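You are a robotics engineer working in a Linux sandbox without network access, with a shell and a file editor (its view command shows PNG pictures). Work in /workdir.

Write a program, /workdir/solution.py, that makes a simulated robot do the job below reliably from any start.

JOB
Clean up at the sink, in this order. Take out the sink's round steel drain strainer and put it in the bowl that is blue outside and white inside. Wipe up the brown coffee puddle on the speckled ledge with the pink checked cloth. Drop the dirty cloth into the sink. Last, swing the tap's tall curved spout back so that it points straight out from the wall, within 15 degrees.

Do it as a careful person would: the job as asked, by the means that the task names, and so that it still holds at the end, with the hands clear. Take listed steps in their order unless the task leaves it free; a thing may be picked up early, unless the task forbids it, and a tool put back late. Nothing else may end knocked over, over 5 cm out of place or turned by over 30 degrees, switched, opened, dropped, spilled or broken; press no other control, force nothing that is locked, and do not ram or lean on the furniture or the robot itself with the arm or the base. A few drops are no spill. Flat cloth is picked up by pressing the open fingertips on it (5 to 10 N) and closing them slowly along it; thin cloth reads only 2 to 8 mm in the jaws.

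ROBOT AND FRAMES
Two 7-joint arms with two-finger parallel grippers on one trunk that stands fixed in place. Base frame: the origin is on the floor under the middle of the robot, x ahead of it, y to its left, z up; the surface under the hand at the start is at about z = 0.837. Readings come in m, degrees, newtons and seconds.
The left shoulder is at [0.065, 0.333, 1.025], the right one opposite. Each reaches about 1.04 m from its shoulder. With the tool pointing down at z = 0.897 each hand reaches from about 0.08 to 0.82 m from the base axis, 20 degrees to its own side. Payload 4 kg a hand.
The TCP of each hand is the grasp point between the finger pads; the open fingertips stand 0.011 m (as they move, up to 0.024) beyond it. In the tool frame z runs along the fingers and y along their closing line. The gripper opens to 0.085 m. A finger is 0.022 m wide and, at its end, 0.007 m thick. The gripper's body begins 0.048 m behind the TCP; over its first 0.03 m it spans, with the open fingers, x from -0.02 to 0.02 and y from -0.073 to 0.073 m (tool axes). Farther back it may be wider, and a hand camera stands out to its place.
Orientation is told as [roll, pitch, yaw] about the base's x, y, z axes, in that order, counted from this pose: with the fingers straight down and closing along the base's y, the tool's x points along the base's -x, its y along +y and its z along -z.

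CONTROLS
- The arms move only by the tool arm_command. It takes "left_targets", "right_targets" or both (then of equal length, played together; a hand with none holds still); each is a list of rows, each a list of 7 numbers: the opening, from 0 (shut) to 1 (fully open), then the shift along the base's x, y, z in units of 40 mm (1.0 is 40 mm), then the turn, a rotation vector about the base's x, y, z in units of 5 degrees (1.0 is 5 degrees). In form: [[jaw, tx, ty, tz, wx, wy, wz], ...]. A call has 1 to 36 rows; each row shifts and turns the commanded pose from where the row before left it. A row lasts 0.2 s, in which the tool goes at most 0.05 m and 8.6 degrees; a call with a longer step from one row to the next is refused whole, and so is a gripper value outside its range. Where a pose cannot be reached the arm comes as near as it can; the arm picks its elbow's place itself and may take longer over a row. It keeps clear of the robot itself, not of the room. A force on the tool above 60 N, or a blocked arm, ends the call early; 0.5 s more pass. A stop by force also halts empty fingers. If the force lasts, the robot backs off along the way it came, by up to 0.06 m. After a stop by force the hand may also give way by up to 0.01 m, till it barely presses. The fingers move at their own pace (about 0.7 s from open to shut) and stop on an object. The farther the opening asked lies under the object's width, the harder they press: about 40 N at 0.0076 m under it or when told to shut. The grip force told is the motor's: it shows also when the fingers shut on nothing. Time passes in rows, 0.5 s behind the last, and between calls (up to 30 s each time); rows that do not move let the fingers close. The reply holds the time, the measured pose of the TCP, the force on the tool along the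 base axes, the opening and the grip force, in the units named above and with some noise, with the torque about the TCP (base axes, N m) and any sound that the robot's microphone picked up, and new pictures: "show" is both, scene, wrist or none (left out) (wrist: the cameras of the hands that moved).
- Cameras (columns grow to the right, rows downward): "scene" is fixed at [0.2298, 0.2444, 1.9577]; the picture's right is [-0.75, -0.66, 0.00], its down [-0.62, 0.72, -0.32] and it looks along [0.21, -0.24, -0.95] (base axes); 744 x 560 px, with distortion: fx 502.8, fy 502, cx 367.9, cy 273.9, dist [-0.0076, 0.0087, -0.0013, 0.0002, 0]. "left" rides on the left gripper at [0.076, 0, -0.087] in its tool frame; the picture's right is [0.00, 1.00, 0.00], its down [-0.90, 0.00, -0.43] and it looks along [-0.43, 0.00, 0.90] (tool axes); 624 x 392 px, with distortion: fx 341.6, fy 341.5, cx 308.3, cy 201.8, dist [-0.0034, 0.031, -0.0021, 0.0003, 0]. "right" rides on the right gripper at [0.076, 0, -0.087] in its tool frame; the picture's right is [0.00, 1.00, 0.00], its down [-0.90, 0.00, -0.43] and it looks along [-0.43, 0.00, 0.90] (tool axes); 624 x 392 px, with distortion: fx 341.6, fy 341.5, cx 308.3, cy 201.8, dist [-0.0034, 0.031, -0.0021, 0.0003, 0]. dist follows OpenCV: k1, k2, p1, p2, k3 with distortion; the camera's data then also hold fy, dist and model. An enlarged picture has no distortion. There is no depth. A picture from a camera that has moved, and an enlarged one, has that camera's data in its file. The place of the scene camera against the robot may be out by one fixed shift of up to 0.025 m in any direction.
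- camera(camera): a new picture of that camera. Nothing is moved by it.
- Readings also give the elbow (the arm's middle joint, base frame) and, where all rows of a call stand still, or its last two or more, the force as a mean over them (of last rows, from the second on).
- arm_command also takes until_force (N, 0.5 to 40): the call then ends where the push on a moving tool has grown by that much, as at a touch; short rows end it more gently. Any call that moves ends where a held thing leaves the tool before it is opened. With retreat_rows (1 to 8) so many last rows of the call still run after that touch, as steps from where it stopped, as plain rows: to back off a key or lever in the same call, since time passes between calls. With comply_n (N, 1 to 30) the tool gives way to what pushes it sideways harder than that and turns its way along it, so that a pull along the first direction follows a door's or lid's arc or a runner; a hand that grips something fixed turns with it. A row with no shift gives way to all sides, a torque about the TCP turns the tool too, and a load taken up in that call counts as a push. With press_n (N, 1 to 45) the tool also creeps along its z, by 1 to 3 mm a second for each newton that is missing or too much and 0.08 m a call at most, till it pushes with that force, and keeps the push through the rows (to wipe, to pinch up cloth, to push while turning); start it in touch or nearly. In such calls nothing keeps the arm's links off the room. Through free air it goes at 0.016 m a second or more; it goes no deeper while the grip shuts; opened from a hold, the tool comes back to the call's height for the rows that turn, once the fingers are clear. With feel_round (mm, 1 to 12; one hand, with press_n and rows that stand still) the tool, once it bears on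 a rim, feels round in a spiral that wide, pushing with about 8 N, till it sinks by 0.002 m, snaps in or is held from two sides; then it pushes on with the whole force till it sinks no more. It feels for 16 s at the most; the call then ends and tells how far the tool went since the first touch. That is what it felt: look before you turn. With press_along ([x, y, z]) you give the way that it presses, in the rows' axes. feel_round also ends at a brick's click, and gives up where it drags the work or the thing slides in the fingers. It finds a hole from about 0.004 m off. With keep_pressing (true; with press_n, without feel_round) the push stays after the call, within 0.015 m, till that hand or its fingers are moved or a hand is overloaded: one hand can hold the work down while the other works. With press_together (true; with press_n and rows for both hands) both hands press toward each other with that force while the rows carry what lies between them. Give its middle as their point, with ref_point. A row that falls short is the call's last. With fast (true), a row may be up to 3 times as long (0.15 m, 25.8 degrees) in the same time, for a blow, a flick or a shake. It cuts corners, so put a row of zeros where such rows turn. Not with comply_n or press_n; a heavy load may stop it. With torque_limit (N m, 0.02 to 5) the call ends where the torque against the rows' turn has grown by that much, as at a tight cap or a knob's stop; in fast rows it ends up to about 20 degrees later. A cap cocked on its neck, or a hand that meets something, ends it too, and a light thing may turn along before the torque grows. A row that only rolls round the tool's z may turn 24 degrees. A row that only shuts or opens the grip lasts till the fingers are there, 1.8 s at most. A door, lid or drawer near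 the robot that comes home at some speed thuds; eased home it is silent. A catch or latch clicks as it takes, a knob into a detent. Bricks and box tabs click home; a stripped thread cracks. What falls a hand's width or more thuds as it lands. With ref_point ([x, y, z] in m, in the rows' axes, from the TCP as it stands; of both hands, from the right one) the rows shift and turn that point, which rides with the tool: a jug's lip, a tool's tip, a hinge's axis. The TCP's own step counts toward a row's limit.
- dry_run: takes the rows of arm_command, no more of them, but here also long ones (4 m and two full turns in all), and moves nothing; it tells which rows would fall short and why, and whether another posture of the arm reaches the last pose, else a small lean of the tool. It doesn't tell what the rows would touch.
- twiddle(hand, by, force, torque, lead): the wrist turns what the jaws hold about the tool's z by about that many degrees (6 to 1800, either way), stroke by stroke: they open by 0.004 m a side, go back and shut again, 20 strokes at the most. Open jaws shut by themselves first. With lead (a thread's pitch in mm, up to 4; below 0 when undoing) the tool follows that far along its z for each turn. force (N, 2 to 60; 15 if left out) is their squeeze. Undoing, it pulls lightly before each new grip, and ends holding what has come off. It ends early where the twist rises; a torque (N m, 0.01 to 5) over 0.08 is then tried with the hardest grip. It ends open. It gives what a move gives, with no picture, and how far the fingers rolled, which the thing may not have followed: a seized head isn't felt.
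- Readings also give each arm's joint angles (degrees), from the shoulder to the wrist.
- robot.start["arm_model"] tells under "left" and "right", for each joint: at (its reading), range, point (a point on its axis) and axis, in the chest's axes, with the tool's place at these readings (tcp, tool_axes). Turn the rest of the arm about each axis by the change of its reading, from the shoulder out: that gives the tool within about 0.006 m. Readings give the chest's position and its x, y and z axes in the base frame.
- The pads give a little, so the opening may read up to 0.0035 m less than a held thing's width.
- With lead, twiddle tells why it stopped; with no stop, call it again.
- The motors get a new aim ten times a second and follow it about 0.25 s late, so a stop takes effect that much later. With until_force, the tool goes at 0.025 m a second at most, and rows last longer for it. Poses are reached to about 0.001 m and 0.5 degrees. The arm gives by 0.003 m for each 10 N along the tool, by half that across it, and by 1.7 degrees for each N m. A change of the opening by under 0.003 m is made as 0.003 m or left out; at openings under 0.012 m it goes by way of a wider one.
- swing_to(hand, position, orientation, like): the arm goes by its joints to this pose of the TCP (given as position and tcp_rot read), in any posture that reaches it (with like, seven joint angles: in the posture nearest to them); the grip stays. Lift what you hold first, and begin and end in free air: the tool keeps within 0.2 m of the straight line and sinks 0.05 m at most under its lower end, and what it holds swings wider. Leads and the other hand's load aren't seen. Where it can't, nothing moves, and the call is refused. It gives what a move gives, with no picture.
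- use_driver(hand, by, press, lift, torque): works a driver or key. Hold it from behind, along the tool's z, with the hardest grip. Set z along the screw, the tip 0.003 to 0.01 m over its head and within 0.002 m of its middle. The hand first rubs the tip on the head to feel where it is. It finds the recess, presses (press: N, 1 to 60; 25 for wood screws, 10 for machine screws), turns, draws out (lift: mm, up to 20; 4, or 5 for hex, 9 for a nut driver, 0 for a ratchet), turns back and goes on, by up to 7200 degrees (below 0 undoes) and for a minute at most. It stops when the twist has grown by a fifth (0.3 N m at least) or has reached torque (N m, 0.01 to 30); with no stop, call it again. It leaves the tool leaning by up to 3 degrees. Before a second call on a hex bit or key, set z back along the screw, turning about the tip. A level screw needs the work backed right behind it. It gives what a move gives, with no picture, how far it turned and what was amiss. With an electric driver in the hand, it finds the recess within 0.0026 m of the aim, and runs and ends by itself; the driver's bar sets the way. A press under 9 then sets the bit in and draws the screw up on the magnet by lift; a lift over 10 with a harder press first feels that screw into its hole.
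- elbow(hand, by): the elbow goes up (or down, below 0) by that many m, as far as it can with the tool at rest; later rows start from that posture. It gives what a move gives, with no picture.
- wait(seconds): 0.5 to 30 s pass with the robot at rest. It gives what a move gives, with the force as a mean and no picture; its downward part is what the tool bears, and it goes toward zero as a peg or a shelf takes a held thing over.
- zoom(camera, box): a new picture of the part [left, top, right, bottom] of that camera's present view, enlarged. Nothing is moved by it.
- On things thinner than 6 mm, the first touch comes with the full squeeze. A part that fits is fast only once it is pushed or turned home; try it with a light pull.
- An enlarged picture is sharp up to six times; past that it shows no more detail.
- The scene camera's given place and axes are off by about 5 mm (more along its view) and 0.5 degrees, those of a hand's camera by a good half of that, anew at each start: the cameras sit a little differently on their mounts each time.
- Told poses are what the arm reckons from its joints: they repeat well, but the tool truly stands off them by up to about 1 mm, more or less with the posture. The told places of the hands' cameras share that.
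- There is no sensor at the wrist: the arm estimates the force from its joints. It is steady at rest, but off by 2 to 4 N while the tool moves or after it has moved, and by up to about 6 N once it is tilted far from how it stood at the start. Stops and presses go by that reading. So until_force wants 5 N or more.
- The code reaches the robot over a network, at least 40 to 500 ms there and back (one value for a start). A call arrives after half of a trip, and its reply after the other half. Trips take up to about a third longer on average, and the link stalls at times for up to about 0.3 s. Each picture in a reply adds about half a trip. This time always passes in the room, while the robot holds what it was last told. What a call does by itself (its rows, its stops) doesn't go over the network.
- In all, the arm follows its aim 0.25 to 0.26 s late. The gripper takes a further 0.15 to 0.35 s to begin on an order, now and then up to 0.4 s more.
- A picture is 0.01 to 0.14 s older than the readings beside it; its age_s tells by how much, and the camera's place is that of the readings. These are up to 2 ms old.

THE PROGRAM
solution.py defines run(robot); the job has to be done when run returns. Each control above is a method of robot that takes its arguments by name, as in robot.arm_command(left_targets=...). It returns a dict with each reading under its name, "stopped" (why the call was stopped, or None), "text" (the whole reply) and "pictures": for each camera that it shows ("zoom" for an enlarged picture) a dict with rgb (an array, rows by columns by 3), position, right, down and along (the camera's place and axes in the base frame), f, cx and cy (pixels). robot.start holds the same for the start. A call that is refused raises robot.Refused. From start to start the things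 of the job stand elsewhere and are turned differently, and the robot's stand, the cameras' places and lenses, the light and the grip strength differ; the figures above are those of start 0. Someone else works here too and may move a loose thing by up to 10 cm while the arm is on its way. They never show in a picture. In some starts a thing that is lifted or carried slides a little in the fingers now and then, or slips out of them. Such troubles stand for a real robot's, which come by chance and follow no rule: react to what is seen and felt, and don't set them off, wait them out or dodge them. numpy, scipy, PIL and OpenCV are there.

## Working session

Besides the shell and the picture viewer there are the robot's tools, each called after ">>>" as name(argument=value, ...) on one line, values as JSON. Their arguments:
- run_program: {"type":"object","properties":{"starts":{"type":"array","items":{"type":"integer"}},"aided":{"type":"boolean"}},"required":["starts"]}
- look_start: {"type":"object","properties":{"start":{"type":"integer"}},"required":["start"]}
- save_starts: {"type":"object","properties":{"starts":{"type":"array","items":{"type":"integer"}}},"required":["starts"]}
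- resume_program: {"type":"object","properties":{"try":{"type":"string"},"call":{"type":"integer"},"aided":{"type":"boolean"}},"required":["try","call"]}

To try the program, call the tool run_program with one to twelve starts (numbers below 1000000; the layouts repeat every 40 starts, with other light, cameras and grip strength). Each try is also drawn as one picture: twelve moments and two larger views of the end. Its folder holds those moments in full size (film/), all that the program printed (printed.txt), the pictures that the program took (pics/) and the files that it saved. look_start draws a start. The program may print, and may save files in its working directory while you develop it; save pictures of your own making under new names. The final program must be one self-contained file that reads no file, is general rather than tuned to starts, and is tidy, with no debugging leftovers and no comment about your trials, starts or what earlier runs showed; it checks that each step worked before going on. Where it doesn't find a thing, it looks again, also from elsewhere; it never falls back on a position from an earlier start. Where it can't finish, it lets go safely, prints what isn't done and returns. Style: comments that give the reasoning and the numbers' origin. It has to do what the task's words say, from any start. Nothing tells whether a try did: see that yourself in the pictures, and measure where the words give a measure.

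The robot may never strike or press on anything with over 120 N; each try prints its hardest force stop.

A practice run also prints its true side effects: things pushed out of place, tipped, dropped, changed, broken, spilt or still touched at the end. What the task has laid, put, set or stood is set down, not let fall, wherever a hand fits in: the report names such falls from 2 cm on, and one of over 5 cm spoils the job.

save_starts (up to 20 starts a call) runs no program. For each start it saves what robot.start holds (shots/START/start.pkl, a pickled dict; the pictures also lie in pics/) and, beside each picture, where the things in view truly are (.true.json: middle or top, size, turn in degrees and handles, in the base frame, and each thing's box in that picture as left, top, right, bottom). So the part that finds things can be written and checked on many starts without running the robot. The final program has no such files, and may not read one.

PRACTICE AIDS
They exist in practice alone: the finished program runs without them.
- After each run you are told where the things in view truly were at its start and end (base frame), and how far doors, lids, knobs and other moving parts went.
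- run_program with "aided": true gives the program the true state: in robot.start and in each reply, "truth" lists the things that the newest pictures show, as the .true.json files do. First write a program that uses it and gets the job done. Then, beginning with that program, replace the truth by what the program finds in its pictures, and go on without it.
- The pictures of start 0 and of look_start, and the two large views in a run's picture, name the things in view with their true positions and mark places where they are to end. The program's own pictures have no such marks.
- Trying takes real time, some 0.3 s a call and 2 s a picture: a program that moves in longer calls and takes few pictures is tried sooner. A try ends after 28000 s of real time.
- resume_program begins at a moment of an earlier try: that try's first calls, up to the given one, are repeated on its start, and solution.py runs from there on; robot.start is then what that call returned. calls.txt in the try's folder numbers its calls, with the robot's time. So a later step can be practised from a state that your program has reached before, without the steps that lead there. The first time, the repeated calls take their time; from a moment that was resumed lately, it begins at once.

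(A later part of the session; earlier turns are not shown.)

```bash
cd /workdir; ls; ls dev; wc -l dev/p*.py; cat dev/build.sh; cat dev/p1.py
```

```text
dev
pics
runs
shots
solution.py
start0
a.jpg
build.sh
dbg.py
geo.py
lib0.py
m.py
mont.py
only_strainer.py
p1.py
p2.py
p3.py
p4.py
scene_0.jpg
scene_12.jpg
scene_18.jpg
scene_24.jpg
scene_30.jpg
scene_36.jpg
scene_6.jpg
summ.py
summ2.py
t1.py
t10.py
t11.py
t12.py
t13.py
t14.py
t2.py
t3.py
t4.py
t5.py
t6.py
t7.py
t8.py
t9.py
vis.py
  296 dev/p1.py
  108 dev/p2.py
  161 dev/p3.py
  419 dev/p4.py
  984 total
#!/bin/bash
# build.sh [final|extra files...]
cd /workdir
cat dev/p1.py dev/p2.py dev/p3.py dev/p4.py > dev/vis.py
if [ "$1" = final ]; then cp dev/vis.py solution.py; else cat dev/vis.py dev/dbg.py "$@" > solution.py; fi
python3 -c "import ast;ast.parse(open('/workdir/solution.py').read())" && wc -l solution.py
"""Clean up at the sink: strainer into the bowl, wipe the ledge, cloth into the
sink, spout straight.

The left arm does the work, since only it reaches the drain. Its camera rides on
the far side of the hand, where it clears the sink's front wall and looks
straight down while the fingers lean outward for reach. The right hand only
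lends its camera. The scene camera may be out by 0.025 m, so it only tells where
to look; whatever is touched is first measured with a hand camera.

Lengths are in m, angles in degrees, all in the base frame. Sizes of things were
measured in enlarged pictures; their places are always found anew.
"""

import cv2
import numpy as np
from scipy.ndimage import map_coordinates, median_filter
from scipy.optimize import minimize
from scipy.signal import fftconvolve
from scipy.spatial.transform import Rotation

UP = np.array([0.0, 0.0, 1.0])

# The counter's height is given with the job; the other heights hang on it.
COUNTER_Z = 0.837
DRAIN_Z = COUNTER_Z - 0.199         # the drain's flange
SINK_FLOOR_Z = DRAIN_Z + 0.005      # the floor slopes up from the drain
SINK_OPENING = np.array([0.18, 0.21])   # half sizes in x and y, about the drain
FLANGE_RADIUS = 0.0585

# The strainer is a basket with a knob on a post. Heights count from its floor.
RIM_RADIUS, RIM_HEIGHT = 0.043, 0.034
FLOOR_RADIUS = 0.0293
HOLE_RINGS = ((0.0246, 16), (0.0178, 12))   # radius, number of holes
HOLE_SIZE = 0.0037
KNOB_SIZE, KNOB_HEIGHT = 0.0108, 0.029
SEATED_Z = DRAIN_Z - 0.035          # its floor while it sits in the drain

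BOWL_RADIUS, BOWL_HEIGHT, BOWL_FLOOR = 0.074, 0.068, 0.008

CLOTH_THICKNESS = 0.018             # folded, as it lies

# The spout's middle line as (distance from its upright axis, z, tube radius).
RISER = np.array([[0.0, z, 0.008] for z in np.linspace(1.00, 1.13, 14)])
HOSE = np.array([[np.interp(z, [0.98, 1.02, 1.05, 1.10, 1.13], [0.175, 0.165, 0.156, 0.147, 0.138]),
                  z, 0.012 if z < 1.025 else 0.008] for z in np.linspace(0.98, 1.13, 16)])

# Where the left arm can work at all: x range, y range.
WORK_AREA = (0.15, 1.10), (-0.60, 0.62)


# --------------------------------------------------------------------- geometry

def turn(axis, degrees):
    return Rotation.from_euler(axis, degrees, degrees=True).as_matrix()


FINGERS_DOWN = np.diag([-1.0, 1.0, -1.0])   # the tool's axes at [0, 0, 0]


def attitude(heading=0.0, lean=0.0, spin=0.0):
    """Tool axes with the fingers leaning from straight down toward a heading.

    Without spin the camera is on the side that the fingers lean to.
    """
    return turn("z", heading) @ turn("y", -lean) @ turn("z", 180 + spin) @ FINGERS_DOWN


def level(heading):
    return np.array([np.cos(np.radians(heading)), np.sin(np.radians(heading)), 0.0])


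def at(place, z):
    return np.array([place[0], place[1], z])


def apart(a, b):
    """Distance seen from above."""
    return float(np.hypot(a[0] - b[0], a[1] - b[1]))


def around(place, half):
    return (place[0] - half, place[0] + half), (place[1] - half, place[1] + half)


def grid(area, z, cell):
    """Points of a level plane; rows run along x, columns along y."""
    xs, ys = (np.arange(low, high, cell) for low, high in area)
    return np.stack(np.broadcast_arrays(xs[:, None], ys[None, :], z), axis=-1)


# ----------------------------------------------------------------------- vision

def blur(image, sigma):
    return cv2.GaussianBlur(np.asarray(image, np.float32), (0, 0), sigma)


def disc(radius):
    size = 2 * max(1, int(round(radius))) + 1
    return cv2.getStructuringElement(cv2.MORPH_ELLIPSE, (size, size))


def log_grey(rgb):
    # Logarithms make contrasts the same in light and shade; 12 damps dark grain.
    return np.log(rgb.mean(axis=-1) + 12.0)


def tint(rgb):
    """Red and blue against green, as logarithms, so brightness drops out."""
    logs = np.log(rgb + 4.0)
    return logs[..., 0] - logs[..., 1], logs[..., 2] - logs[..., 1]


class View:
    """A picture, its camera, and which of its pixels the robot leaves free."""

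    def __init__(self, picture):
        self.rgb = np.asarray(picture["rgb"], np.float32)
        self.origin = np.array(picture["position"], float)
        self.axes = np.array([picture[k] for k in ("right", "down", "along")], float)
        self.focal = np.array([picture["f"], picture.get("fy", picture["f"])])
        self.centre = np.array([picture["cx"], picture["cy"]])
        self.dist = picture.get("dist", np.zeros(5))
        self.free = np.ones(self.rgb.shape[:2], np.uint8)

    def depth(self, points):
        return (points - self.origin) @ self.axes[2]

    def project(self, points):
        local = (np.asarray(points, float) - self.origin) @ self.axes.T
        x, y = np.moveaxis(local[..., :2] / np.maximum(local[..., 2:], 1e-3), -1, 0)
        # Far outside the picture the lens polynomial would fold back into it.
        r = np.minimum(x * x + y * y, 2.0)
        k1, k2, p1, p2, k3 = self.dist
        gain = 1 + r * (k1 + r * (k2 + r * k3))
        near = r < 2.0
        u = x * gain + near * (2 * p1 * x * y + p2 * (r + 2 * x * x))
        v = y * gain + near * (2 * p2 * x * y + p1 * (r + 2 * y * y))
        return np.stack([u, v], axis=-1) * self.focal + self.centre

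    def hide_balls(self, middles, radius):
        """Hides each pixel whose line of sight passes through one of the balls."""
        height, width = self.free.shape
        pixels = np.stack(np.meshgrid(np.arange(1.5, width, 4), np.arange(1.5, height, 4)), axis=-1)
        sights = ((pixels - self.centre) / self.focal) @ self.axes[:2] + self.axes[2]
        sights /= np.linalg.norm(sights, axis=-1, keepdims=True)
        toward = middles - self.origin
        tangents = np.sqrt(np.maximum((toward ** 2).sum(axis=1) - radius ** 2, 0))
        clear = (sights @ toward.T < tangents).all(axis=-1).astype(np.uint8)
        self.free &= cv2.resize(clear, (width, height), interpolation=cv2.INTER_NEAREST)

    def hide_hull(self, corners):
        pixels = np.clip(self.project(corners), -5000, 5000).astype(np.int32)
        cv2.fillConvexPoly(self.free, cv2.convexHull(pixels), 0)

    def sample(self, image, points):
        """Values of a one-channel image at points in space; 0 outside the picture."""
        pixels = self.project(points)
        return map_coordinates(image, [pixels[..., 1], pixels[..., 0]], order=1, output=float)

    def plan(self, points):
        """The picture redrawn on a grid of points, and where those are seen."""
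        pixels = np.clip(self.project(points), -10, 10000).astype(np.float32)
        # Where a cell covers several pixels, average them instead of picking one.
        cell = np.linalg.norm(points[0, 1] - points[0, 0])
        span = cell * self.focal[0] / max(self.depth(points.mean(axis=(0, 1))), 0.1)
        source = blur(self.rgb, 0.4 * span) if span > 1.5 else self.rgb
        rgb = cv2.remap(source, pixels, None, cv2.INTER_LINEAR, borderMode=cv2.BORDER_REPLICATE)
        return rgb, cv2.remap(self.free, pixels, None, cv2.INTER_NEAREST) > 0


def ring_scores(view, points, radius):
    """For each grid point: how well edges run along a circle about it (-1 to 1).

    Only the edges' direction counts, not whether they are light or dark, because
    polished steel and glaze change their shading with every view. Speckles point
    all ways and stripes one way, so both add up to nothing.
    """
    rgb, seen = view.plan(points)
    cell = np.linalg.norm(points[0, 1] - points[0, 0])
    gx, gy = np.gradient(blur(log_grey(rgb), 0.6))
    strength = blur(gx * gx + gy * gy, 0.8) + 0.02 ** 2     # 2 % a cell is grain
    field = (blur(gx * gx - gy * gy, 0.8) + 2j * blur(gx * gy, 0.8)) / strength
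    reach = int(radius / cell) + 3
    x, y = np.mgrid[-reach:reach + 1, -reach:reach + 1]
    ring = np.exp(-0.5 * (np.hypot(x, y) - radius / cell) ** 2 / 0.7 ** 2)
    ring /= ring.sum()
    votes = fftconvolve(field * seen, ring * np.exp(-2j * np.arctan2(y, x)), "same").real
    # A partly hidden circle is judged by what is seen, but a short arc cannot win.
    return votes / np.maximum(fftconvolve(seen, ring, "same"), 0.55)


def peaks(scores, points, count, least):
    """The best local maxima as (score, point), best first."""
    scores = scores.astype(np.float32)
    rows, cols = np.nonzero((scores >= cv2.dilate(scores, disc(8))) & (scores > least))
    order = np.argsort(-scores[rows, cols])[:count]
    return [(float(scores[rows[k], cols[k]]), points[rows[k], cols[k]]) for k in order]


def cell_size(view, z):
    """About one pixel's width on a level plane, as a grid's cell."""
    return float(np.clip((view.origin[2] - z) / view.focal[0], 0.001, 0.002))


def circle(middle, radius, count=72):
    angles = np.linspace(0, 2 * np.pi, count, endpoint=False)
    return middle + radius * np.stack([np.cos(angles), np.sin(angles), 0 * angles], axis=-1)


def roughness(view, points):
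    """Typical difference in brightness between neighbours in a row of points."""
    seen = view.sample(view.free, points) > 0.99
    steps = np.abs(np.diff(view.sample(log_grey(view.rgb), points)))[seen[1:] & seen[:-1]]
    return float(np.median(steps)) if len(steps) > 8 else np.inf


def find_drains(view, area=WORK_AREA):
    """Likely places of the drain, best first: two rings in a smooth steel floor."""
    points = grid(area, DRAIN_Z, cell_size(view, DRAIN_Z))
    scores = np.minimum(ring_scores(view, points, FLANGE_RADIUS), ring_scores(view, points, RIM_RADIUS))
    return [(score, place) for score, place in peaks(scores, points, 6, 0.35)
            if roughness(view, circle(place, 0.075)) < 0.06]


def blueness(view, middle):
    """How much bluer than its surroundings the bowl's edge is, over its bluest third."""
    red, blue = tint(view.rgb)
    rings = np.stack([circle(middle, r) for r in BOWL_RADIUS + np.linspace(-0.006, 0.006, 13)])
    seen = view.sample(view.free, rings).min(axis=0) > 0.99
    values = view.sample(blue - red, rings)[:, seen]
    return float(np.percentile(values.max(axis=0) - np.median(values, axis=0), 67)) if seen.any() else 0.0


def find_bowls(view, area=WORK_AREA):
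    """Likely middles of the bowl's rim, best first: a ring with a smooth, pale inside."""
    z = COUNTER_Z + BOWL_HEIGHT
    points = grid(area, z, cell_size(view, z))
    found = peaks(ring_scores(view, points, BOWL_RADIUS), points, 6, 0.35)
    return [(score, place) for score, place in found if roughness(view, circle(place, 0.064)) < 0.04]


def blobs(mask, least):
    """The connected parts of a mask with at least so many cells, largest first."""
    count, labels, stats, _ = cv2.connectedComponentsWithStats(mask.astype(np.uint8))
    sizes = stats[1:count, cv2.CC_STAT_AREA]
    return [labels == k + 1 for k in np.argsort(-sizes) if sizes[k] >= least]


def is_pink(rgb):
    # The cloth reads about (0.8, 0.3); wood and coffee are as red, but lack blue.
    red, blue = tint(rgb)
    return (red > 0.35) & (blue > 0.0) & (rgb[..., 0] > 25)


def find_cloth(view, z, area=WORK_AREA):
    """The cloth's points on the plane at height z, or None."""
    cell = 0.002
    points = grid(area, z, cell)
    rgb, seen = view.plan(points)
    # Closing by 8 mm bridges its white stripes.
    mask = cv2.morphologyEx((is_pink(rgb) & seen).astype(np.uint8), cv2.MORPH_CLOSE, disc(0.008 / cell))
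    parts = blobs(mask, 0.002 / cell ** 2)      # a seventh of it is enough to know it
    return points[parts[0]] if parts else None


def coffee_map(view, points):
    """Masks on a grid of the ledge: where coffee lies, and where it would be seen."""
    rgb, seen = view.plan(points)
    cell = np.linalg.norm(points[0, 1] - points[0, 0])
    rgb = blur(rgb, 0.0015 / cell)              # evens out the ledge's speckles
    seen &= cv2.dilate(is_pink(rgb).astype(np.uint8), disc(0.006 / cell)) == 0
    seen &= (rgb.min(axis=-1) < 225) & (rgb.max(axis=-1) > 30)      # neither glare nor black
    if not seen.any():
        return seen, seen
    red, blue = tint(rgb)
    brown = red - blue
    # Over the ledge's own tint, the puddle is 0.7 browner and a thin remnant 0.35;
    # the damp trace of the cloth, which dries by itself, and shadows stay under 0.2.
    return seen & (brown - np.median(brown[seen]) > 0.27), seen


def find_puddle(view, area=WORK_AREA):
    """The puddle's points, or None: the largest brown patch with speckles all round."""
    cell = 0.002
    points = grid(area, COUNTER_Z, cell)
    wet, seen = coffee_map(view, points)
    grey = log_grey(view.plan(points)[0])
    # Speckles vary along x and y alike, unlike the striped top or wood grain.
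    gx, gy = np.gradient(grey)
    speckled = np.minimum(blur(np.abs(gx), 4), blur(np.abs(gy), 4)) > 0.018
    for part in blobs(wet, 0.0008 / cell ** 2):
        grown = [cv2.dilate(part.astype(np.uint8), disc(r / cell)) > 0 for r in (0.012, 0.028)]
        border = grown[1] & ~grown[0] & seen
        if part.sum() * cell ** 2 < 0.03 and border.any() and (speckled & ~wet)[border].mean() > 0.65:
            return points[part]
    return None
```

```bash
cd /workdir; cat dev/p2.py; cat dev/p3.py
```

```text
def hole_contrast(rgb, hole_pixels):
    """Spots of a hole's size, scaled so that faint and strong ones count alike.

    A hole shows what lies under it, so it may be lighter or darker than the steel.
    """
    steel = cv2.medianBlur(rgb.astype(np.uint8), int(2 * hole_pixels) | 1)
    odd = np.abs(blur(log_grey(rgb), 0.15 * hole_pixels) - log_grey(steel))
    spots = blur(odd, 0.2 * hole_pixels) - blur(odd, 0.6 * hole_pixels)
    return spots / (np.sqrt(blur(spots * spots, 1.5 * hole_pixels)) + 0.01)


def find_hole_patterns(view, z, area):
    """Likely middles of the strainer's floor lying level at height z, best first.

    A ring of n holes makes the brightness swing n times round its circle,
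    however the strainer is turned. An empty drain has rings too, but no holes.
    """
    cell = 0.0008
    points = grid(area, z, cell)
    rgb, seen = view.plan(points)
    spots = hole_contrast(rgb, HOLE_SIZE / cell) * seen
    reach = int(FLOOR_RADIUS / cell)
    x, y = np.mgrid[-reach:reach + 1, -reach:reach + 1]
    swings = []
    for radius, count in HOLE_RINGS:
        ring = np.exp(-0.5 * (np.hypot(x, y) - radius / cell) ** 2)
        wave = ring / ring.sum() * np.exp(1j * count * np.arctan2(y, x))
        swings.append(np.abs(fftconvolve(spots, wave, "same")))
    return peaks(np.mean(swings, axis=0), points, 3, 0.3)


def fit_hole_pattern(view, guess):
    """Refines a level floor's middle in x, y and, from its size in the picture, z."""
    spots = hole_contrast(view.rgb, HOLE_SIZE * view.focal[0] / view.depth(guess)) * view.free
    angles = np.linspace(0, 2 * np.pi, 128, endpoint=False)
    # Searching along the line of sight keeps the pattern centred while it scales.
    sight = (guess - view.origin) / (guess - view.origin)[2]
    steps = np.array([[0.001, 0, 0], [0, 0.001, 0], 0.005 * sight])

    def cost(shift):
        return -np.mean([np.abs(np.mean(view.sample(spots, circle(guess + shift @ steps, radius, 128))
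                                        * np.exp(1j * count * angles))) for radius, count in HOLE_RINGS])

    best = minimize(cost, np.zeros(3), method="Nelder-Mead",
                    options={"initial_simplex": np.vstack([np.zeros(3), np.eye(3)]), "xatol": 0.02})
    return -best.fun, guess + best.x @ steps


def upright_contrast(view):
    """How far each pixel differs from its row nearby.

    The wall's stripes are level in a camera that faces it, so only upright
    things stand out; their soft shadows do so far less than the tap itself.
    """
    grey = np.clip(view.rgb.mean(axis=-1), 0, 255)
    behind = median_filter(grey[:, ::4], size=(1, 21), mode="nearest")
    behind = cv2.resize(behind, grey.shape[::-1], interpolation=cv2.INTER_LINEAR)
    return blur(np.minimum(np.abs(np.log((grey + 12) / (behind + 12))), 0.4) / 0.4, 1.0)


def spout_line(pivot, angle, part):
    """Points of a part of the spout; angle is its swing to the robot's right."""
    angle = np.radians(np.asarray(angle, float))[..., None]
    pivot = np.asarray(pivot, float)[..., None, :]
    return np.stack(np.broadcast_arrays(pivot[..., 0] - part[:, 0] * np.cos(angle),
                                        pivot[..., 1] - part[:, 0] * np.sin(angle), part[:, 1]), axis=-1)


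def tube_score(view, contrast, line, radii):
    """Contrast across a tube along this line, less the contrast just beside it."""
    sideways = view.axes[0] * radii[:, None]
    inside = np.mean([view.sample(contrast, line + k * sideways) for k in (-0.7, 0, 0.7)], axis=0)
    beside = np.mean([view.sample(contrast, line + k * sideways) for k in (-1.8, 1.8)], axis=0)
    seen = view.sample(view.free, line)
    return ((inside - beside) * seen).sum(axis=-1) / np.maximum(seen.sum(axis=-1), 0.5 * len(radii))


def fit_spout(views, area):
    """The spout's upright axis within an area, its swing, and how sure that is.

    Both the riser and the hose that hangs from it must match in every view, so
    that one cannot be taken for the other.
    """
    contrasts = [upright_contrast(view) for view in views]

    def scores(pivot, angle, part):
        line = spout_line(pivot, angle, part)
        return np.array([tube_score(view, contrast, line, part[:, 2])
                         for view, contrast in zip(views, contrasts)])

    def both(pivot, angle):
        return scores(pivot, 0.0, RISER).mean(axis=0) + scores(pivot, angle, HOSE).mean(axis=0)

    pivots = grid(area, 0.0, 0.004).reshape(-1, 3)[:, :2]
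    pivots = pivots[np.argsort(-scores(pivots, 0.0, RISER).mean(axis=0))[:150]]
    angles = np.arange(-75.0, 75.0, 1.5)
    table = both(pivots[:, None, :], angles[None, :])
    row, col = np.unravel_index(np.argmax(table), table.shape)
    steps = np.array([0.003, 0.002, 1.0])
    start = np.array([*pivots[row], angles[col]])
    best = minimize(lambda s: -both((start + s * steps)[:2], (start + s * steps)[2]), np.zeros(3),
                    method="Nelder-Mead",
                    options={"initial_simplex": np.vstack([np.zeros(3), np.eye(3)]), "xatol": 0.05})
    x, y, angle = start + best.x * steps
    sure = min(scores((x, y), 0.0, RISER).min(), scores((x, y), angle, HOSE).min())
    return np.array([x, y]), float(angle), float(sure)


# ----------------------------------------------------------------------- motion

# From the arm's model: where the left shoulder's axes meet, the length from the
# wrist to the TCP, and how near and far the wrist gets with the elbow off its stops.
SHOULDER = np.array([0.06, 0.33, 1.025])
HAND_LENGTH = 0.31
WRIST_RANGE = 0.27, 0.712

LINK_RADIUS = 0.065

ROW_SHIFT, ROW_TURN = 0.04, 5.0     # the units of a row
CALL_ROWS = 36


class Setback(Exception):
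    """Something went wrong; a fresh look and another attempt may mend it."""


def bearing(place):
    return float(np.degrees(np.arctan2(place[1] - SHOULDER[1], place[0] - SHOULDER[0])))


def lean_for(place, wish):
    """The lean nearest to the wished one with which the left hand reaches a place."""
    leans = np.arange(0.0, 46.0)
    reach = np.hypot(apart(place, SHOULDER) - HAND_LENGTH * np.sin(np.radians(leans)),
                     place[2] - SHOULDER[2] + HAND_LENGTH * np.cos(np.radians(leans)))
    miss = np.abs(reach - np.clip(reach, *WRIST_RANGE))
    return float(leans[np.lexsort((np.abs(leans - wish), miss))[0]])


def pose(place, lean, spin=0.0):
    """A pose of the left hand that leans in the arm's own plane, so the elbow stays up."""
    return np.array(place, float), attitude(bearing(place), lean_for(place, lean), spin)


def short_of(place, distance, z):
    """The point at height z that lies so much nearer to the left shoulder."""
    return at(place, z) - distance * level(bearing(place))


def finger_outlines(gap):
    """Corners, in tool axes, of boxes round both finger pads and their linkages."""
    half = gap / 2
    tip = 0.026 - 0.3 * half        # the tips come forward by 0.013 as they shut
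    pad = [(x, y, z) for x in (-0.013, 0.013) for y in (half - 0.002, half + 0.012) for z in (tip - 0.045, tip)]
    linkage = [(x, y, z) for x in (-0.02, 0.02)
               for y, z in ((half, tip - 0.043), (half + 0.028, tip - 0.043), (half, -0.06), (0.065, -0.06))]
    return [np.multiply(part, (1, side, 1)) for part in (pad, linkage) for side in (1, -1)]


class Rig:
    """The robot, with its latest readings and the openings last asked for."""

    def __init__(self, robot):
        self.robot = robot
        self.told = dict(robot.start)
        self.jaws = {"left": 1.0, "right": 1.0}

    def call(self, control, **arguments):
        reply = getattr(self.robot, control)(**arguments)
        self.told.update(reply)
        return reply

    def place(self, hand="left"):
        return np.array(self.told[hand + "_position"], float)

    def axes(self, hand="left"):
        return turn("xyz", self.told[hand + "_tcp_rot"]) @ FINGERS_DOWN

    def gap(self, hand="left"):
        return self.told[hand + "_finger_gap"]

    def rows_through(self, poses, hand="left", pace=0.04):
        """Rows along straight lines through the poses, at most pace and 7 degrees each."""
        place, axes = self.place(hand), self.axes(hand)
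        rows = []
        for next_place, next_axes in poses:
            shift = next_place - place
            swing = Rotation.from_matrix(next_axes @ axes.T).as_rotvec(degrees=True)
            count = int(np.ceil(max(np.linalg.norm(shift) / pace, np.linalg.norm(swing) / 7.0, 1)))
            rows += [[self.jaws[hand], *(shift / count / ROW_SHIFT), *(swing / count / ROW_TURN)]] * count
            place, axes = next_place, next_axes
        return rows

    def still(self, count, hand="left"):
        return [[self.jaws[hand], 0, 0, 0, 0, 0, 0]] * count

    def play(self, rows, hand="left", **options):
        """Runs the rows and tells why they were stopped, if they were."""
        for first in range(0, len(rows), CALL_ROWS):
            part = [[float(number) for number in row] for row in rows[first:first + CALL_ROWS]]
            stopped = self.call("arm_command", **{hand + "_targets": part}, **options)["stopped"]
            if stopped:
                return stopped
        return None

    def move(self, *poses, hand="left", pace=0.04):
        """Goes through free air. The last, still row lets the arm settle for a picture."""
        stopped = self.play(self.rows_through(poses, hand, pace) + self.still(1, hand), hand)
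        if stopped:
            raise Setback(stopped)
        if np.linalg.norm(self.place(hand) - poses[-1][0]) > 0.02:
            raise Setback(f"the {hand} hand did not get where it was sent")

    def feel(self, target, force=6.0):
        """Goes slowly toward a point and tells whether something stopped it.

        The force reading drifts by some 4 N on the move, so a touch counts only
        when it comes a second time at the same place.
        """
        for _ in range(5):
            before = self.place()
            if not self.play(self.rows_through([(target, self.axes())], pace=0.005), until_force=force):
                return False
            if np.linalg.norm(self.place() - before) < 0.003:
                break
        return True

    def set_jaws(self, opening):
        self.jaws["left"] = opening
        self.play(self.still(2))

    def skeleton(self, hand):
        """The arm's joints and its TCP, from the shoulder out."""
        model = self.told["arm_model"][hand]
        changes = np.radians(np.subtract(self.told[hand + "_joint angles"], model["at"]))
        rotation, offset = np.array(self.told["chest axes"]).T, np.array(self.told["chest position"])
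        joints = []
        for point, axis, change in zip(np.array(model["point"]), np.array(model["axis"]), changes):
            joints.append(rotation @ point + offset)
            rotation = rotation @ Rotation.from_rotvec(axis * change).as_matrix()
            offset = joints[-1] - rotation @ point
        return np.array(joints + [self.place(hand)])

    def mask_robot(self, view, camera):
        """Marks what the arms, or a hand camera's own fingers, hide in a view."""
        for hand in ("left", "right"):
            if hand == camera:
                for corners in finger_outlines(self.gap(hand)):
                    view.hide_hull(self.place(hand) + corners @ self.axes(hand).T)
            else:
                joints = self.skeleton(hand)
                view.hide_balls(np.linspace(joints[:-1], joints[1:], 6).reshape(-1, 3), LINK_RADIUS)
        return view

    def look(self, camera="left"):
        picture = self.call("camera", camera=camera)["pictures"][camera]
        return self.mask_robot(View(picture), camera)

    def enlarge(self, view, place, radius, camera="left"):
        """A sharper view of what lies round a place; the same view if that gains little."""
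        pixels = view.project(circle(place, radius))
        size = np.array(view.free.shape[::-1])
        low, high = np.maximum(pixels.min(axis=0), 0), np.minimum(pixels.max(axis=0), size)
        if (high - low).min() < 30 or ((high - low) / size).max() > 0.8:
            return view
        picture = self.call("zoom", camera=camera, box=[int(v) for v in (*low, *high)])["pictures"]["zoom"]
        return self.mask_robot(View(picture), camera)
```

```bash
cd /workdir; cat dev/p4.py; cat dev/dbg.py
```

```text
# -------------------------------------------------------------------------- job

ATTEMPTS = 5

# A load hangs 0.035 below the TCP; at this height it clears the bowl by 0.02.
CARRY_Z = COUNTER_Z + BOWL_HEIGHT + 0.055
LOOKOUT_Z = COUNTER_Z + 0.25

# The left hand starts from here, elbow up and every joint far from its stops.
READY_PLACE, READY_POSTURE = [0.42, 0.22, 1.15], [19, 9, 0, 78, 0, 93, -16]
# Here the right arm hides nothing and leaves the whole work area to the left one.
RIGHT_REST = np.array([0.30, -0.62, 1.25]), attitude(90)
# Views of these points cover the work area between them.
SWEEP = [np.array([x, y, COUNTER_Z]) for x, y in
         ((0.45, 0.25), (0.70, 0.25), (0.62, -0.05), (0.40, -0.05), (0.40, -0.35))]

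GRIP_HEIGHT = KNOB_HEIGHT + 0.002   # puts the knob mid-pad and the tips over the floor
KNOB_OPENING = 0.28                 # 0.024 m leaves 0.006 to the knob and to the basket's wall
# The hand camera may be off by that much, so after a miss the aim goes aside.
NUDGES = (0.0, 0.004, -0.004)

NOZZLE_RADIUS, NOZZLE_Z = 0.175, 1.005      # the nozzle's arc about the spout's axis
FORK_OPENING = 0.6                          # 0.05 m round a nozzle of 0.026 m
FORK_PLAY = 4.0                             # that play as an angle on the arc
SPOUT_TOLERANCE = 7.0                       # half of what the job allows


def attempt(step):
    """Runs a step till it has worked. Each step begins by looking how things stand."""
    for left in reversed(range(ATTEMPTS)):
        try:
            return step()
        except Setback as setback:
            if not left:
                raise
            print(f"Trying again: {setback}")


class Job:
    def __init__(self, robot):
        self.rig = Rig(robot)
        self.drain = None
        self.bowl = None
        self.puddle = None
        self.picked_at = None       # the pose in which the present load was taken
        self.misses = 0             # failed grasps of the knob
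        self.hints = {}             # rough places from the scene camera

    # ............................................................... getting about

    def in_sink(self, place):
        return self.drain is not None and bool((np.abs(place - self.drain)[:2] < SINK_OPENING).all())

    def travel(self, place, lean, spin=0.0, pace=0.04):
        """Up, across and down; into and out of the sink by its front half, short of the tap."""
        here, route = self.rig.place(), []
        inside = [point[2] < COUNTER_Z and self.in_sink(point) for point in (here, place)]
        if inside[0] != inside[1]:
            gate = pose(at(self.drain - (0.09, 0, 0), CARRY_Z), lean, spin)
        if not all(inside) and (apart(here, place) > 0.03 or any(inside)):
            if inside[0]:
                route += [(at(here, max(here[2], DRAIN_Z + 0.06)), self.rig.axes()), gate]
            elif here[2] < CARRY_Z - 0.01:
                route += [(at(here, CARRY_Z), self.rig.axes())]
            if inside[1]:
                route += [gate]
            elif place[2] < CARRY_Z:
                route += [pose(at(place, CARRY_Z), lean, spin)]
        self.rig.move(*route, pose(place, lean, spin), pace=pace)

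    def views_of(self, places):
        """Hand camera views of each likely place in turn, then of the whole work area."""
        for place in [*places, *SWEEP]:
            # Leaning by 20 degrees, the camera looks nearly straight down, past the fingers.
            self.travel(short_of(place, 0.11, CARRY_Z if self.in_sink(place) else LOOKOUT_Z), 20)
            yield self.rig.look()

    def holding(self):
        # Shut on nothing, the jaws read under a millimetre.
        return self.rig.jaws["left"] == 0 and self.rig.gap() > 0.0015

    def get_ready(self):
        """Clears the view, turns the left hand's camera to the far side, finds the sink."""
        rig = self.rig
        rig.move(RIGHT_REST, hand="right")
        scene = rig.look("scene")
        self.hints = {"drain": [place for _, place in find_drains(scene)],
                      "bowl": [place for _, place in find_bowls(scene)]}
        rig.call("swing_to", hand="left", position=READY_PLACE, orientation=[0, 0, 180], like=READY_POSTURE)
        self.puddle = find_puddle(rig.look())
        rig.jaws["left"] = KNOB_OPENING
        for view in self.views_of(self.hints["drain"][:2]):
            drains = [place for score, place in find_drains(view) if score > 0.5]
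            if drains:
                self.drain = drains[0]
                return
        raise Setback("the sink's drain was not found")

    # .................................................................... strainer

    def see_strainer(self, view, near, radius):
        """The middle of the strainer's floor, if it stands upright near a place."""
        heights = [SEATED_Z, SINK_FLOOR_Z] if self.in_sink(near) else [COUNTER_Z + BOWL_FLOOR, COUNTER_Z]
        sharp = self.rig.enlarge(view, at(near, heights[0]), radius + FLOOR_RADIUS)
        fits = [fit_hole_pattern(sharp, place) for z in heights
                for _, place in find_hole_patterns(sharp, z, around(near, radius + FLOOR_RADIUS))[:1]]
        score, floor = max(fits, key=lambda fit: fit[0], default=(0.0, None))
        if score < 0.5:
            return None
        # The picture tells the height to 0.01 only: enough to tell what it stands on.
        return at(floor, min(heights, key=lambda z: abs(z - floor[2])))

    def locate_strainer(self):
        for view in self.views_of([self.drain]):
            middle = view.origin + view.axes[2] * (COUNTER_Z - view.origin[2]) / view.axes[2][2]
            for near, radius in ((self.drain, 0.04), (self.drain, 0.17), (middle, 0.2)):
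                floor = self.see_strainer(view, near, radius)
                if floor is not None:
                    return floor
        raise Setback("the strainer was not found")

    def pick_strainer(self):
        rig = self.rig
        rig.jaws["left"] = KNOB_OPENING
        floor = self.locate_strainer()
        self.lean = lean_for(at(floor, floor[2] + 0.10), 16)
        for _ in range(3):
            self.travel(short_of(floor, 0.015, floor[2] + 0.10), self.lean)
            floor, before = self.see_strainer(rig.look(), floor, 0.11), floor
            if floor is None:
                raise Setback("the strainer is no longer where it was seen")
            if apart(floor, before) < 0.02:
                break
        # The leaning fingertips stand 0.006 beyond the TCP; they belong mid-basket.
        axes = rig.axes()
        grip = short_of(floor, 0.004, floor[2] + GRIP_HEIGHT) + NUDGES[self.misses % len(NUDGES)] * axes[:, 1]
        self.misses += 1
        rig.move((grip + 0.03 * UP, axes))
        if rig.feel(grip, 8.0):
            if rig.place()[2] > grip[2] + 0.012:
                raise Setback("the fingers met something on their way to the knob")
            grip = rig.place() + 0.004 * UP
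            rig.move((grip, axes))
        rig.set_jaws(0.0)
        self.picked_at = grip, self.lean
        if abs(rig.gap() - KNOB_SIZE) > 0.005:
            rig.set_jaws(KNOB_OPENING)
            raise Setback("the fingers missed the knob")
        self.misses -= 1
        rig.move((grip + 0.065 * UP, axes), pace=0.012)

    def see_bowl(self, view):
        """The middle of the rim of the bowl with the blue outside, if it is in view."""
        if self.holding():
            load = self.rig.place()
            view.hide_hull(np.vstack([circle(load, RIM_RADIUS + 0.005), circle(load - RIM_HEIGHT * UP, FLOOR_RADIUS)]))
        bowls = [place for _, place in find_bowls(view, around(self.rig.place(), 0.3)) if blueness(view, place) > 0.17]
        return bowls[0] if bowls else None

    def locate_bowl(self):
        for place in [self.bowl] if self.bowl is not None else self.hints["bowl"][:1]:
            self.travel(at(place, CARRY_Z + 0.04), self.lean)
            self.bowl = self.see_bowl(self.rig.look())
        if self.bowl is None:
            for view in self.views_of([place for _, place in find_bowls(self.rig.look("scene"))][:3]):
                self.bowl = self.see_bowl(view)
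                if self.bowl is not None:
                    break
            else:
                raise Setback("the bowl was not found")

    def set_strainer_down(self):
        rig = self.rig
        self.locate_bowl()
        # The last look is from just over the rim, in case the bowl has been moved.
        for _ in range(4):
            self.travel(at(self.bowl, CARRY_Z - 0.01), self.lean)
            seen = self.see_bowl(rig.look())
            if seen is None:
                raise Setback("the bowl is no longer where it was seen")
            self.bowl = seen
            if apart(seen, rig.place()) < 0.015:
                break
        rest = at(self.bowl, COUNTER_Z + BOWL_FLOOR + GRIP_HEIGHT)
        rig.move((rest + 0.03 * UP, rig.axes()), pace=0.015)
        if not rig.feel(rest - 0.015 * UP) or not self.holding() or rig.place()[2] > rest[2] + 0.018:
            raise Setback("the strainer did not come to rest on the bowl's floor")
        rig.set_jaws(KNOB_OPENING)

    def move_strainer(self):
        if not self.holding():
            self.pick_strainer()
        self.set_strainer_down()
        self.travel(at(self.bowl, CARRY_Z + 0.04), self.lean)
        view = self.rig.look()
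        bowl = self.see_bowl(view)
        self.bowl = self.bowl if bowl is None else bowl
        floor = self.see_strainer(view, self.bowl, 0.04)
        if floor is None or apart(floor, self.bowl) > BOWL_RADIUS - FLOOR_RADIUS:
            raise Setback("the strainer is not seen in the bowl")

    # ....................................................................... cloth

    def see_cloth(self, view):
        """The cloth's points on whatever it lies on, or None."""
        points = find_cloth(view, COUNTER_Z + CLOTH_THICKNESS)
        if points is not None and np.mean([self.in_sink(point) for point in points[::20]]) > 0.95:
            points = find_cloth(view, SINK_FLOOR_Z + CLOTH_THICKNESS)
        return points

    def locate_cloth(self):
        points = self.see_cloth(self.rig.look("scene"))
        if points is not None:
            return points
        for view in self.views_of([]):
            points = self.see_cloth(view)
            if points is not None:
                return points
        raise Setback("the cloth was not found")

    def pinch_pose(self, points):
        """Where to press on the cloth, and the spin that sets the jaws square to its edges."""
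        (x, y), _, angle = cv2.minAreaRect(points[:, :2].astype(np.float32))
        middle = np.array([x, y, points[0, 2]])
        # What overhangs the sink would give way under the fingers.
        edge = self.drain[0] - SINK_OPENING[0] - 0.04
        if middle[2] > COUNTER_Z and abs(y - self.drain[1]) < SINK_OPENING[1]:
            middle[0] = min(x - 0.005, edge)
        return middle, (angle + 45) % 90 - 45 - bearing(middle)

    def pick_cloth(self):
        rig = self.rig
        rig.jaws["left"] = 1.0
        middle, spin = self.pinch_pose(self.locate_cloth())
        for _ in range(4):
            self.travel(middle + 0.11 * UP, 0, spin)
            points = self.see_cloth(rig.look())
            if points is None:
                raise Setback("the cloth is no longer where it was seen")
            before, (middle, spin) = middle, self.pinch_pose(points)
            if apart(middle, before) < 0.03:
                break
        rig.move(pose(middle + 0.035 * UP, 0, spin), pace=0.025)
        if not rig.feel(middle - 0.025 * UP):
            raise Setback("the fingers did not touch the cloth")
        self.picked_at = rig.place(), 0
        # Settle the push, close slowly along the cloth, let the grip build up.
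        openings = [1.0] * 4 + list(np.linspace(1, 0, 17)[1:]) + [0.0] * 3
        rig.jaws["left"] = 0.0
        rig.play([[opening, 0, 0, 0, 0, 0, 0] for opening in openings], press_n=8)
        rig.move((rig.place() + 0.05 * UP, rig.axes()), pace=0.015)
        if not self.holding():
            raise Setback("the cloth did not come up")

    def inspect_ledge(self):
        """The points where coffee lies, as the right hand's camera sees them."""
        rig = self.rig
        middle = self.puddle.mean(axis=0)
        points = grid(around(middle, 0.11), COUNTER_Z, 0.002)
        near = np.linalg.norm(points - middle, axis=-1) < 0.08
        wet, seen = np.zeros((2, *near.shape), bool)
        # Glare from the lamp can blind one view; from a step aside it falls elsewhere.
        for aside in (0.0, 0.12, -0.10):
            rig.move((middle + (aside, -0.37, 0.36), attitude(90, 55)), hand="right")
            view = rig.enlarge(rig.look("right"), middle, 0.12, "right")
            now_wet, now_seen = coffee_map(view, points)
            wet, seen = wet | now_wet, seen | now_seen
            if seen[near].mean() > 0.97:
                break
        else:
            raise Setback("the ledge could not be seen clearly")
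        # The ledge's own brown specks are smaller than 5 mm square.
        spots = [part for part in blobs(wet, 7) if (part & near).any()]
        return points[np.any(spots, axis=0)] if spots else None

    def wipe(self, wet):
        """Rubs to and fro over these points, along the ledge."""
        rig = self.rig
        low, high = wet.min(axis=0), wet.max(axis=0)
        # The pad under the fingers is some 0.03 wide; lanes overlap by a quarter.
        half = max((high[0] - low[0]) / 2 - 0.012, 0.006)
        lanes = (low[0] + high[0]) / 2 + np.linspace(-half, half, int(np.ceil(2 * half / 0.023)) + 1)
        corners = []
        for index, x in enumerate(lanes):
            # The hand with the cloth reaches out 0.055 to either side; keep that off the bowl.
            keep_off = np.sqrt(max((BOWL_RADIUS + 0.055) ** 2 - (x - self.bowl[0]) ** 2, 0))
            ends = np.array([low[1] - 0.025, high[1] + 0.025])
            if keep_off and self.bowl[1] < ends.mean():
                ends = np.maximum(ends, self.bowl[1] + keep_off)
            elif keep_off:
                ends = np.minimum(ends, self.bowl[1] - keep_off)
            corners += [(x, y) for y in ends[::-1 if index % 2 else 1]]
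        self.travel(at(corners[0], COUNTER_Z + 0.055), 0, -bearing(corners[0]))
        if not rig.feel(at(corners[0], COUNTER_Z + 0.015)) or not self.holding():
            raise Setback("the cloth did not come down on the ledge")
        z, axes = rig.place()[2], rig.axes()
        stopped = rig.play(rig.still(2) + rig.rows_through([(at(corner, z), axes) for corner in corners[1:]], pace=0.015),
                           press_n=9)
        if stopped:
            raise Setback(stopped)

    def clear_puddle(self):
        if self.puddle is None:
            for view in self.views_of([]):
                self.puddle = find_puddle(view)
                if self.puddle is not None:
                    break
            else:
                raise Setback("the puddle was not found")
        if not self.holding():
            self.pick_cloth()
        for _ in range(4):
            # Over the counter behind the ledge, the hand hides nothing and a slip does no harm.
            aside = at(self.drain - (SINK_OPENING[0] + 0.04, 0, 0), COUNTER_Z + 0.08)
            if apart(self.rig.place(), self.puddle.mean(axis=0)) < 0.17:
                self.travel(aside, 0, -bearing(aside))
            wet = self.inspect_ledge()
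            if wet is None:
                return
            self.wipe(wet)
        raise Setback("coffee is still seen on the ledge")

    def drop_cloth(self):
        rig = self.rig
        if self.holding():
            self.travel(at(self.drain - (0.02, 0, 0), SINK_FLOOR_Z + 0.06), 15)
        rig.set_jaws(1.0)
        for view in self.views_of([self.drain]):
            points = self.see_cloth(view)
            if points is not None:
                break
        else:
            raise Setback("the cloth was not found")
        if points[0, 2] > COUNTER_Z:
            self.pick_cloth()
            raise Setback("the cloth is not in the sink")

    # ....................................................................... spout

    def measure_spout(self):
        """The spout's axis and swing, from two level views 0.2 apart."""
        rig = self.rig
        views = []
        for side in sorted((0.05, -0.15), key=lambda side: abs(self.drain[1] + side - rig.place()[1])):
            rig.move((at(self.drain + (-0.11, side, 0), NOZZLE_Z + 0.04), attitude(0, 90)))
            views.append(rig.look())
        # The tap stands on the strip behind the sink.
        behind = self.drain + (SINK_OPENING[0] + 0.03, 0, 0)
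        pivot, angle, sure = fit_spout(views, ((behind[0] - 0.06, behind[0] + 0.06), (behind[1] - 0.12, behind[1] + 0.12)))
        if sure < 0.15:
            raise Setback("the spout was not found")
        return pivot, angle

    def swing_spout(self, pivot, angle):
        """Sets the open fingers round the nozzle like a fork and leads it along its arc."""
        rig = self.rig

        def on_arc(swing):
            return at(pivot, NOZZLE_Z) - NOZZLE_RADIUS * level(swing), attitude(0.375 * swing, 80)

        nozzle, axes = on_arc(angle)
        rig.jaws["left"] = FORK_OPENING
        rig.move((nozzle - 0.09 * axes[:, 2], axes), (nozzle - 0.055 * axes[:, 2], axes))
        stopped = rig.feel(nozzle, 8.0)
        if not stopped:
            end = -np.sign(angle) * FORK_PLAY
            arc = [on_arc(swing) for swing in np.linspace(angle, end, int(abs(angle - end) / 5) + 2)[1:]]
            stopped = rig.play(rig.rows_through(arc, pace=0.008), until_force=15)
        rig.jaws["left"] = 1.0
        rig.play(rig.still(3))
        rig.move((rig.place() - 0.10 * rig.axes()[:, 2], rig.axes()), pace=0.025)

    def straighten_spout(self):
        rig = self.rig
        if rig.axes()[2, 2] < -0.5:
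            # The wrist passes through straight here, which is smooth only in the arm's plane.
            start = at(self.drain - (0.13, 0, 0), NOZZLE_Z + 0.02)
            rig.move((start, attitude(bearing(start), 90)))
        for _ in range(3):
            pivot, angle = self.measure_spout()
            if abs(angle) < SPOUT_TOLERANCE:
                return
            self.swing_spout(pivot, angle)
        raise Setback("the spout does not point straight out")

    # ................................................................... giving up

    def let_go(self):
        """Puts any load back where it was taken from and lifts the hand clear."""
        rig = self.rig
        if self.holding():
            place, lean = self.picked_at
            self.travel(place + 0.05 * UP, lean)
            rig.feel(place - 0.01 * UP)
            rig.set_jaws(min(rig.gap() / 0.085 + 0.25, 1.0))
        if rig.place()[2] < CARRY_Z:
            self.travel(short_of(rig.place(), 0.09, CARRY_Z + 0.04), 15)


def run(robot):
    job = Job(robot)
    steps = [("find the sink", job.get_ready),
             ("put the strainer in the bowl", job.move_strainer),
             ("wipe up the puddle", job.clear_puddle),
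             ("drop the cloth into the sink", job.drop_cloth),
             ("swing the spout straight", job.straighten_spout)]
    for index, (name, step) in enumerate(steps):
        try:
            attempt(step)
        except (Setback, robot.Refused) as trouble:
            print(f"Not done: {'; '.join(name for name, _ in steps[index:])} ({trouble})")
            try:
                job.let_go()
            except (Setback, robot.Refused) as further:
                print(f"The hand could not be moved clear: {further}")
            return
        print(f"Done: {name}")


# ===== development logger (not part of the final program) =====
import time as _time
_logfile = open("log.txt", "w", buffering=1)
_print = print
def _log(*a):
    _print(*a, file=_logfile)
def print(*a):
    _print(*a)
    _log("**", *a)
np.set_printoptions(precision=4, suppress=True, linewidth=220)
_call = Rig.call
_n = [0]
def _logged(self, control, **a):
    t = _time.time()
    r = _call(self, control, **a)
    _n[0] += 1
    d = self.told
    h = "right" if "right_targets" in a or a.get("hand") == "right" else "left"
    if control in ("camera", "zoom"):
        _log(f"  #{_n[0]} {control} {a} t={d['clock']}")
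    else:
        opts = {k: v for k, v in a.items() if "targets" not in k}
        _log(f"  #{_n[0]} {control} {h} n={len(a.get(h + '_targets', []))} {opts} t={d['clock']} p={d[h + '_position']} r={d[h + '_tcp_rot']} "
              f"q={np.round(d[h + '_joint angles']).astype(int)} F={d[h + '_force']} gap={d[h + '_finger_gap']} gf={d[h + '_gripper_force']} real={_time.time() - t:.0f} {r.get('stopped') or ''}")
        for line in r.get("text", "").split("\n"):
            if any(w in line.lower() for w in ("sound", "thud", "heard", "short", "slip", "slid", "click")):
                _log("     text:", line[:300])
    if r.get("truth") and control != "zoom":
        _log("       truth:", [(t["name"].split()[-1], t.get("centre"), t.get("tilt"), t.get("yaw")) for t in r["truth"] if t["name"] in ("sink strainer", "cereal bowl", "checked cloth")])
    return r
Rig.call = _logged
def _short(x):
    if isinstance(x, np.ndarray) and x.ndim == 2 and len(x) > 4:
        return f"<{len(x)} pts {x.min(0)}..{x.max(0)}>"
    if isinstance(x, (list, tuple)):
        return "(" + ", ".join(_short(v) for v in x) + ")"
    if isinstance(x, float):
        return f"{x:.3f}"
    return str(x)
def _trace(owner, name):
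    f = owner[name] if isinstance(owner, dict) else getattr(owner, name)
    def g(*a, **k):
        t = _time.process_time()
        r = f(*a, **k)
        _log(f"     {name} -> {_short(r)} [{_time.process_time() - t:.1f}s]")
        return r
    if isinstance(owner, dict):
        owner[name] = g
    else:
        setattr(owner, name, g)
for _f in "find_drains find_bowls blueness find_cloth find_puddle find_hole_patterns fit_hole_pattern fit_spout".split():
    if _f in globals():
        _trace(globals(), _f)
for _f in "pinch_pose inspect_ledge".split():
    if hasattr(Job, _f):
        _trace(Job, _f)
```

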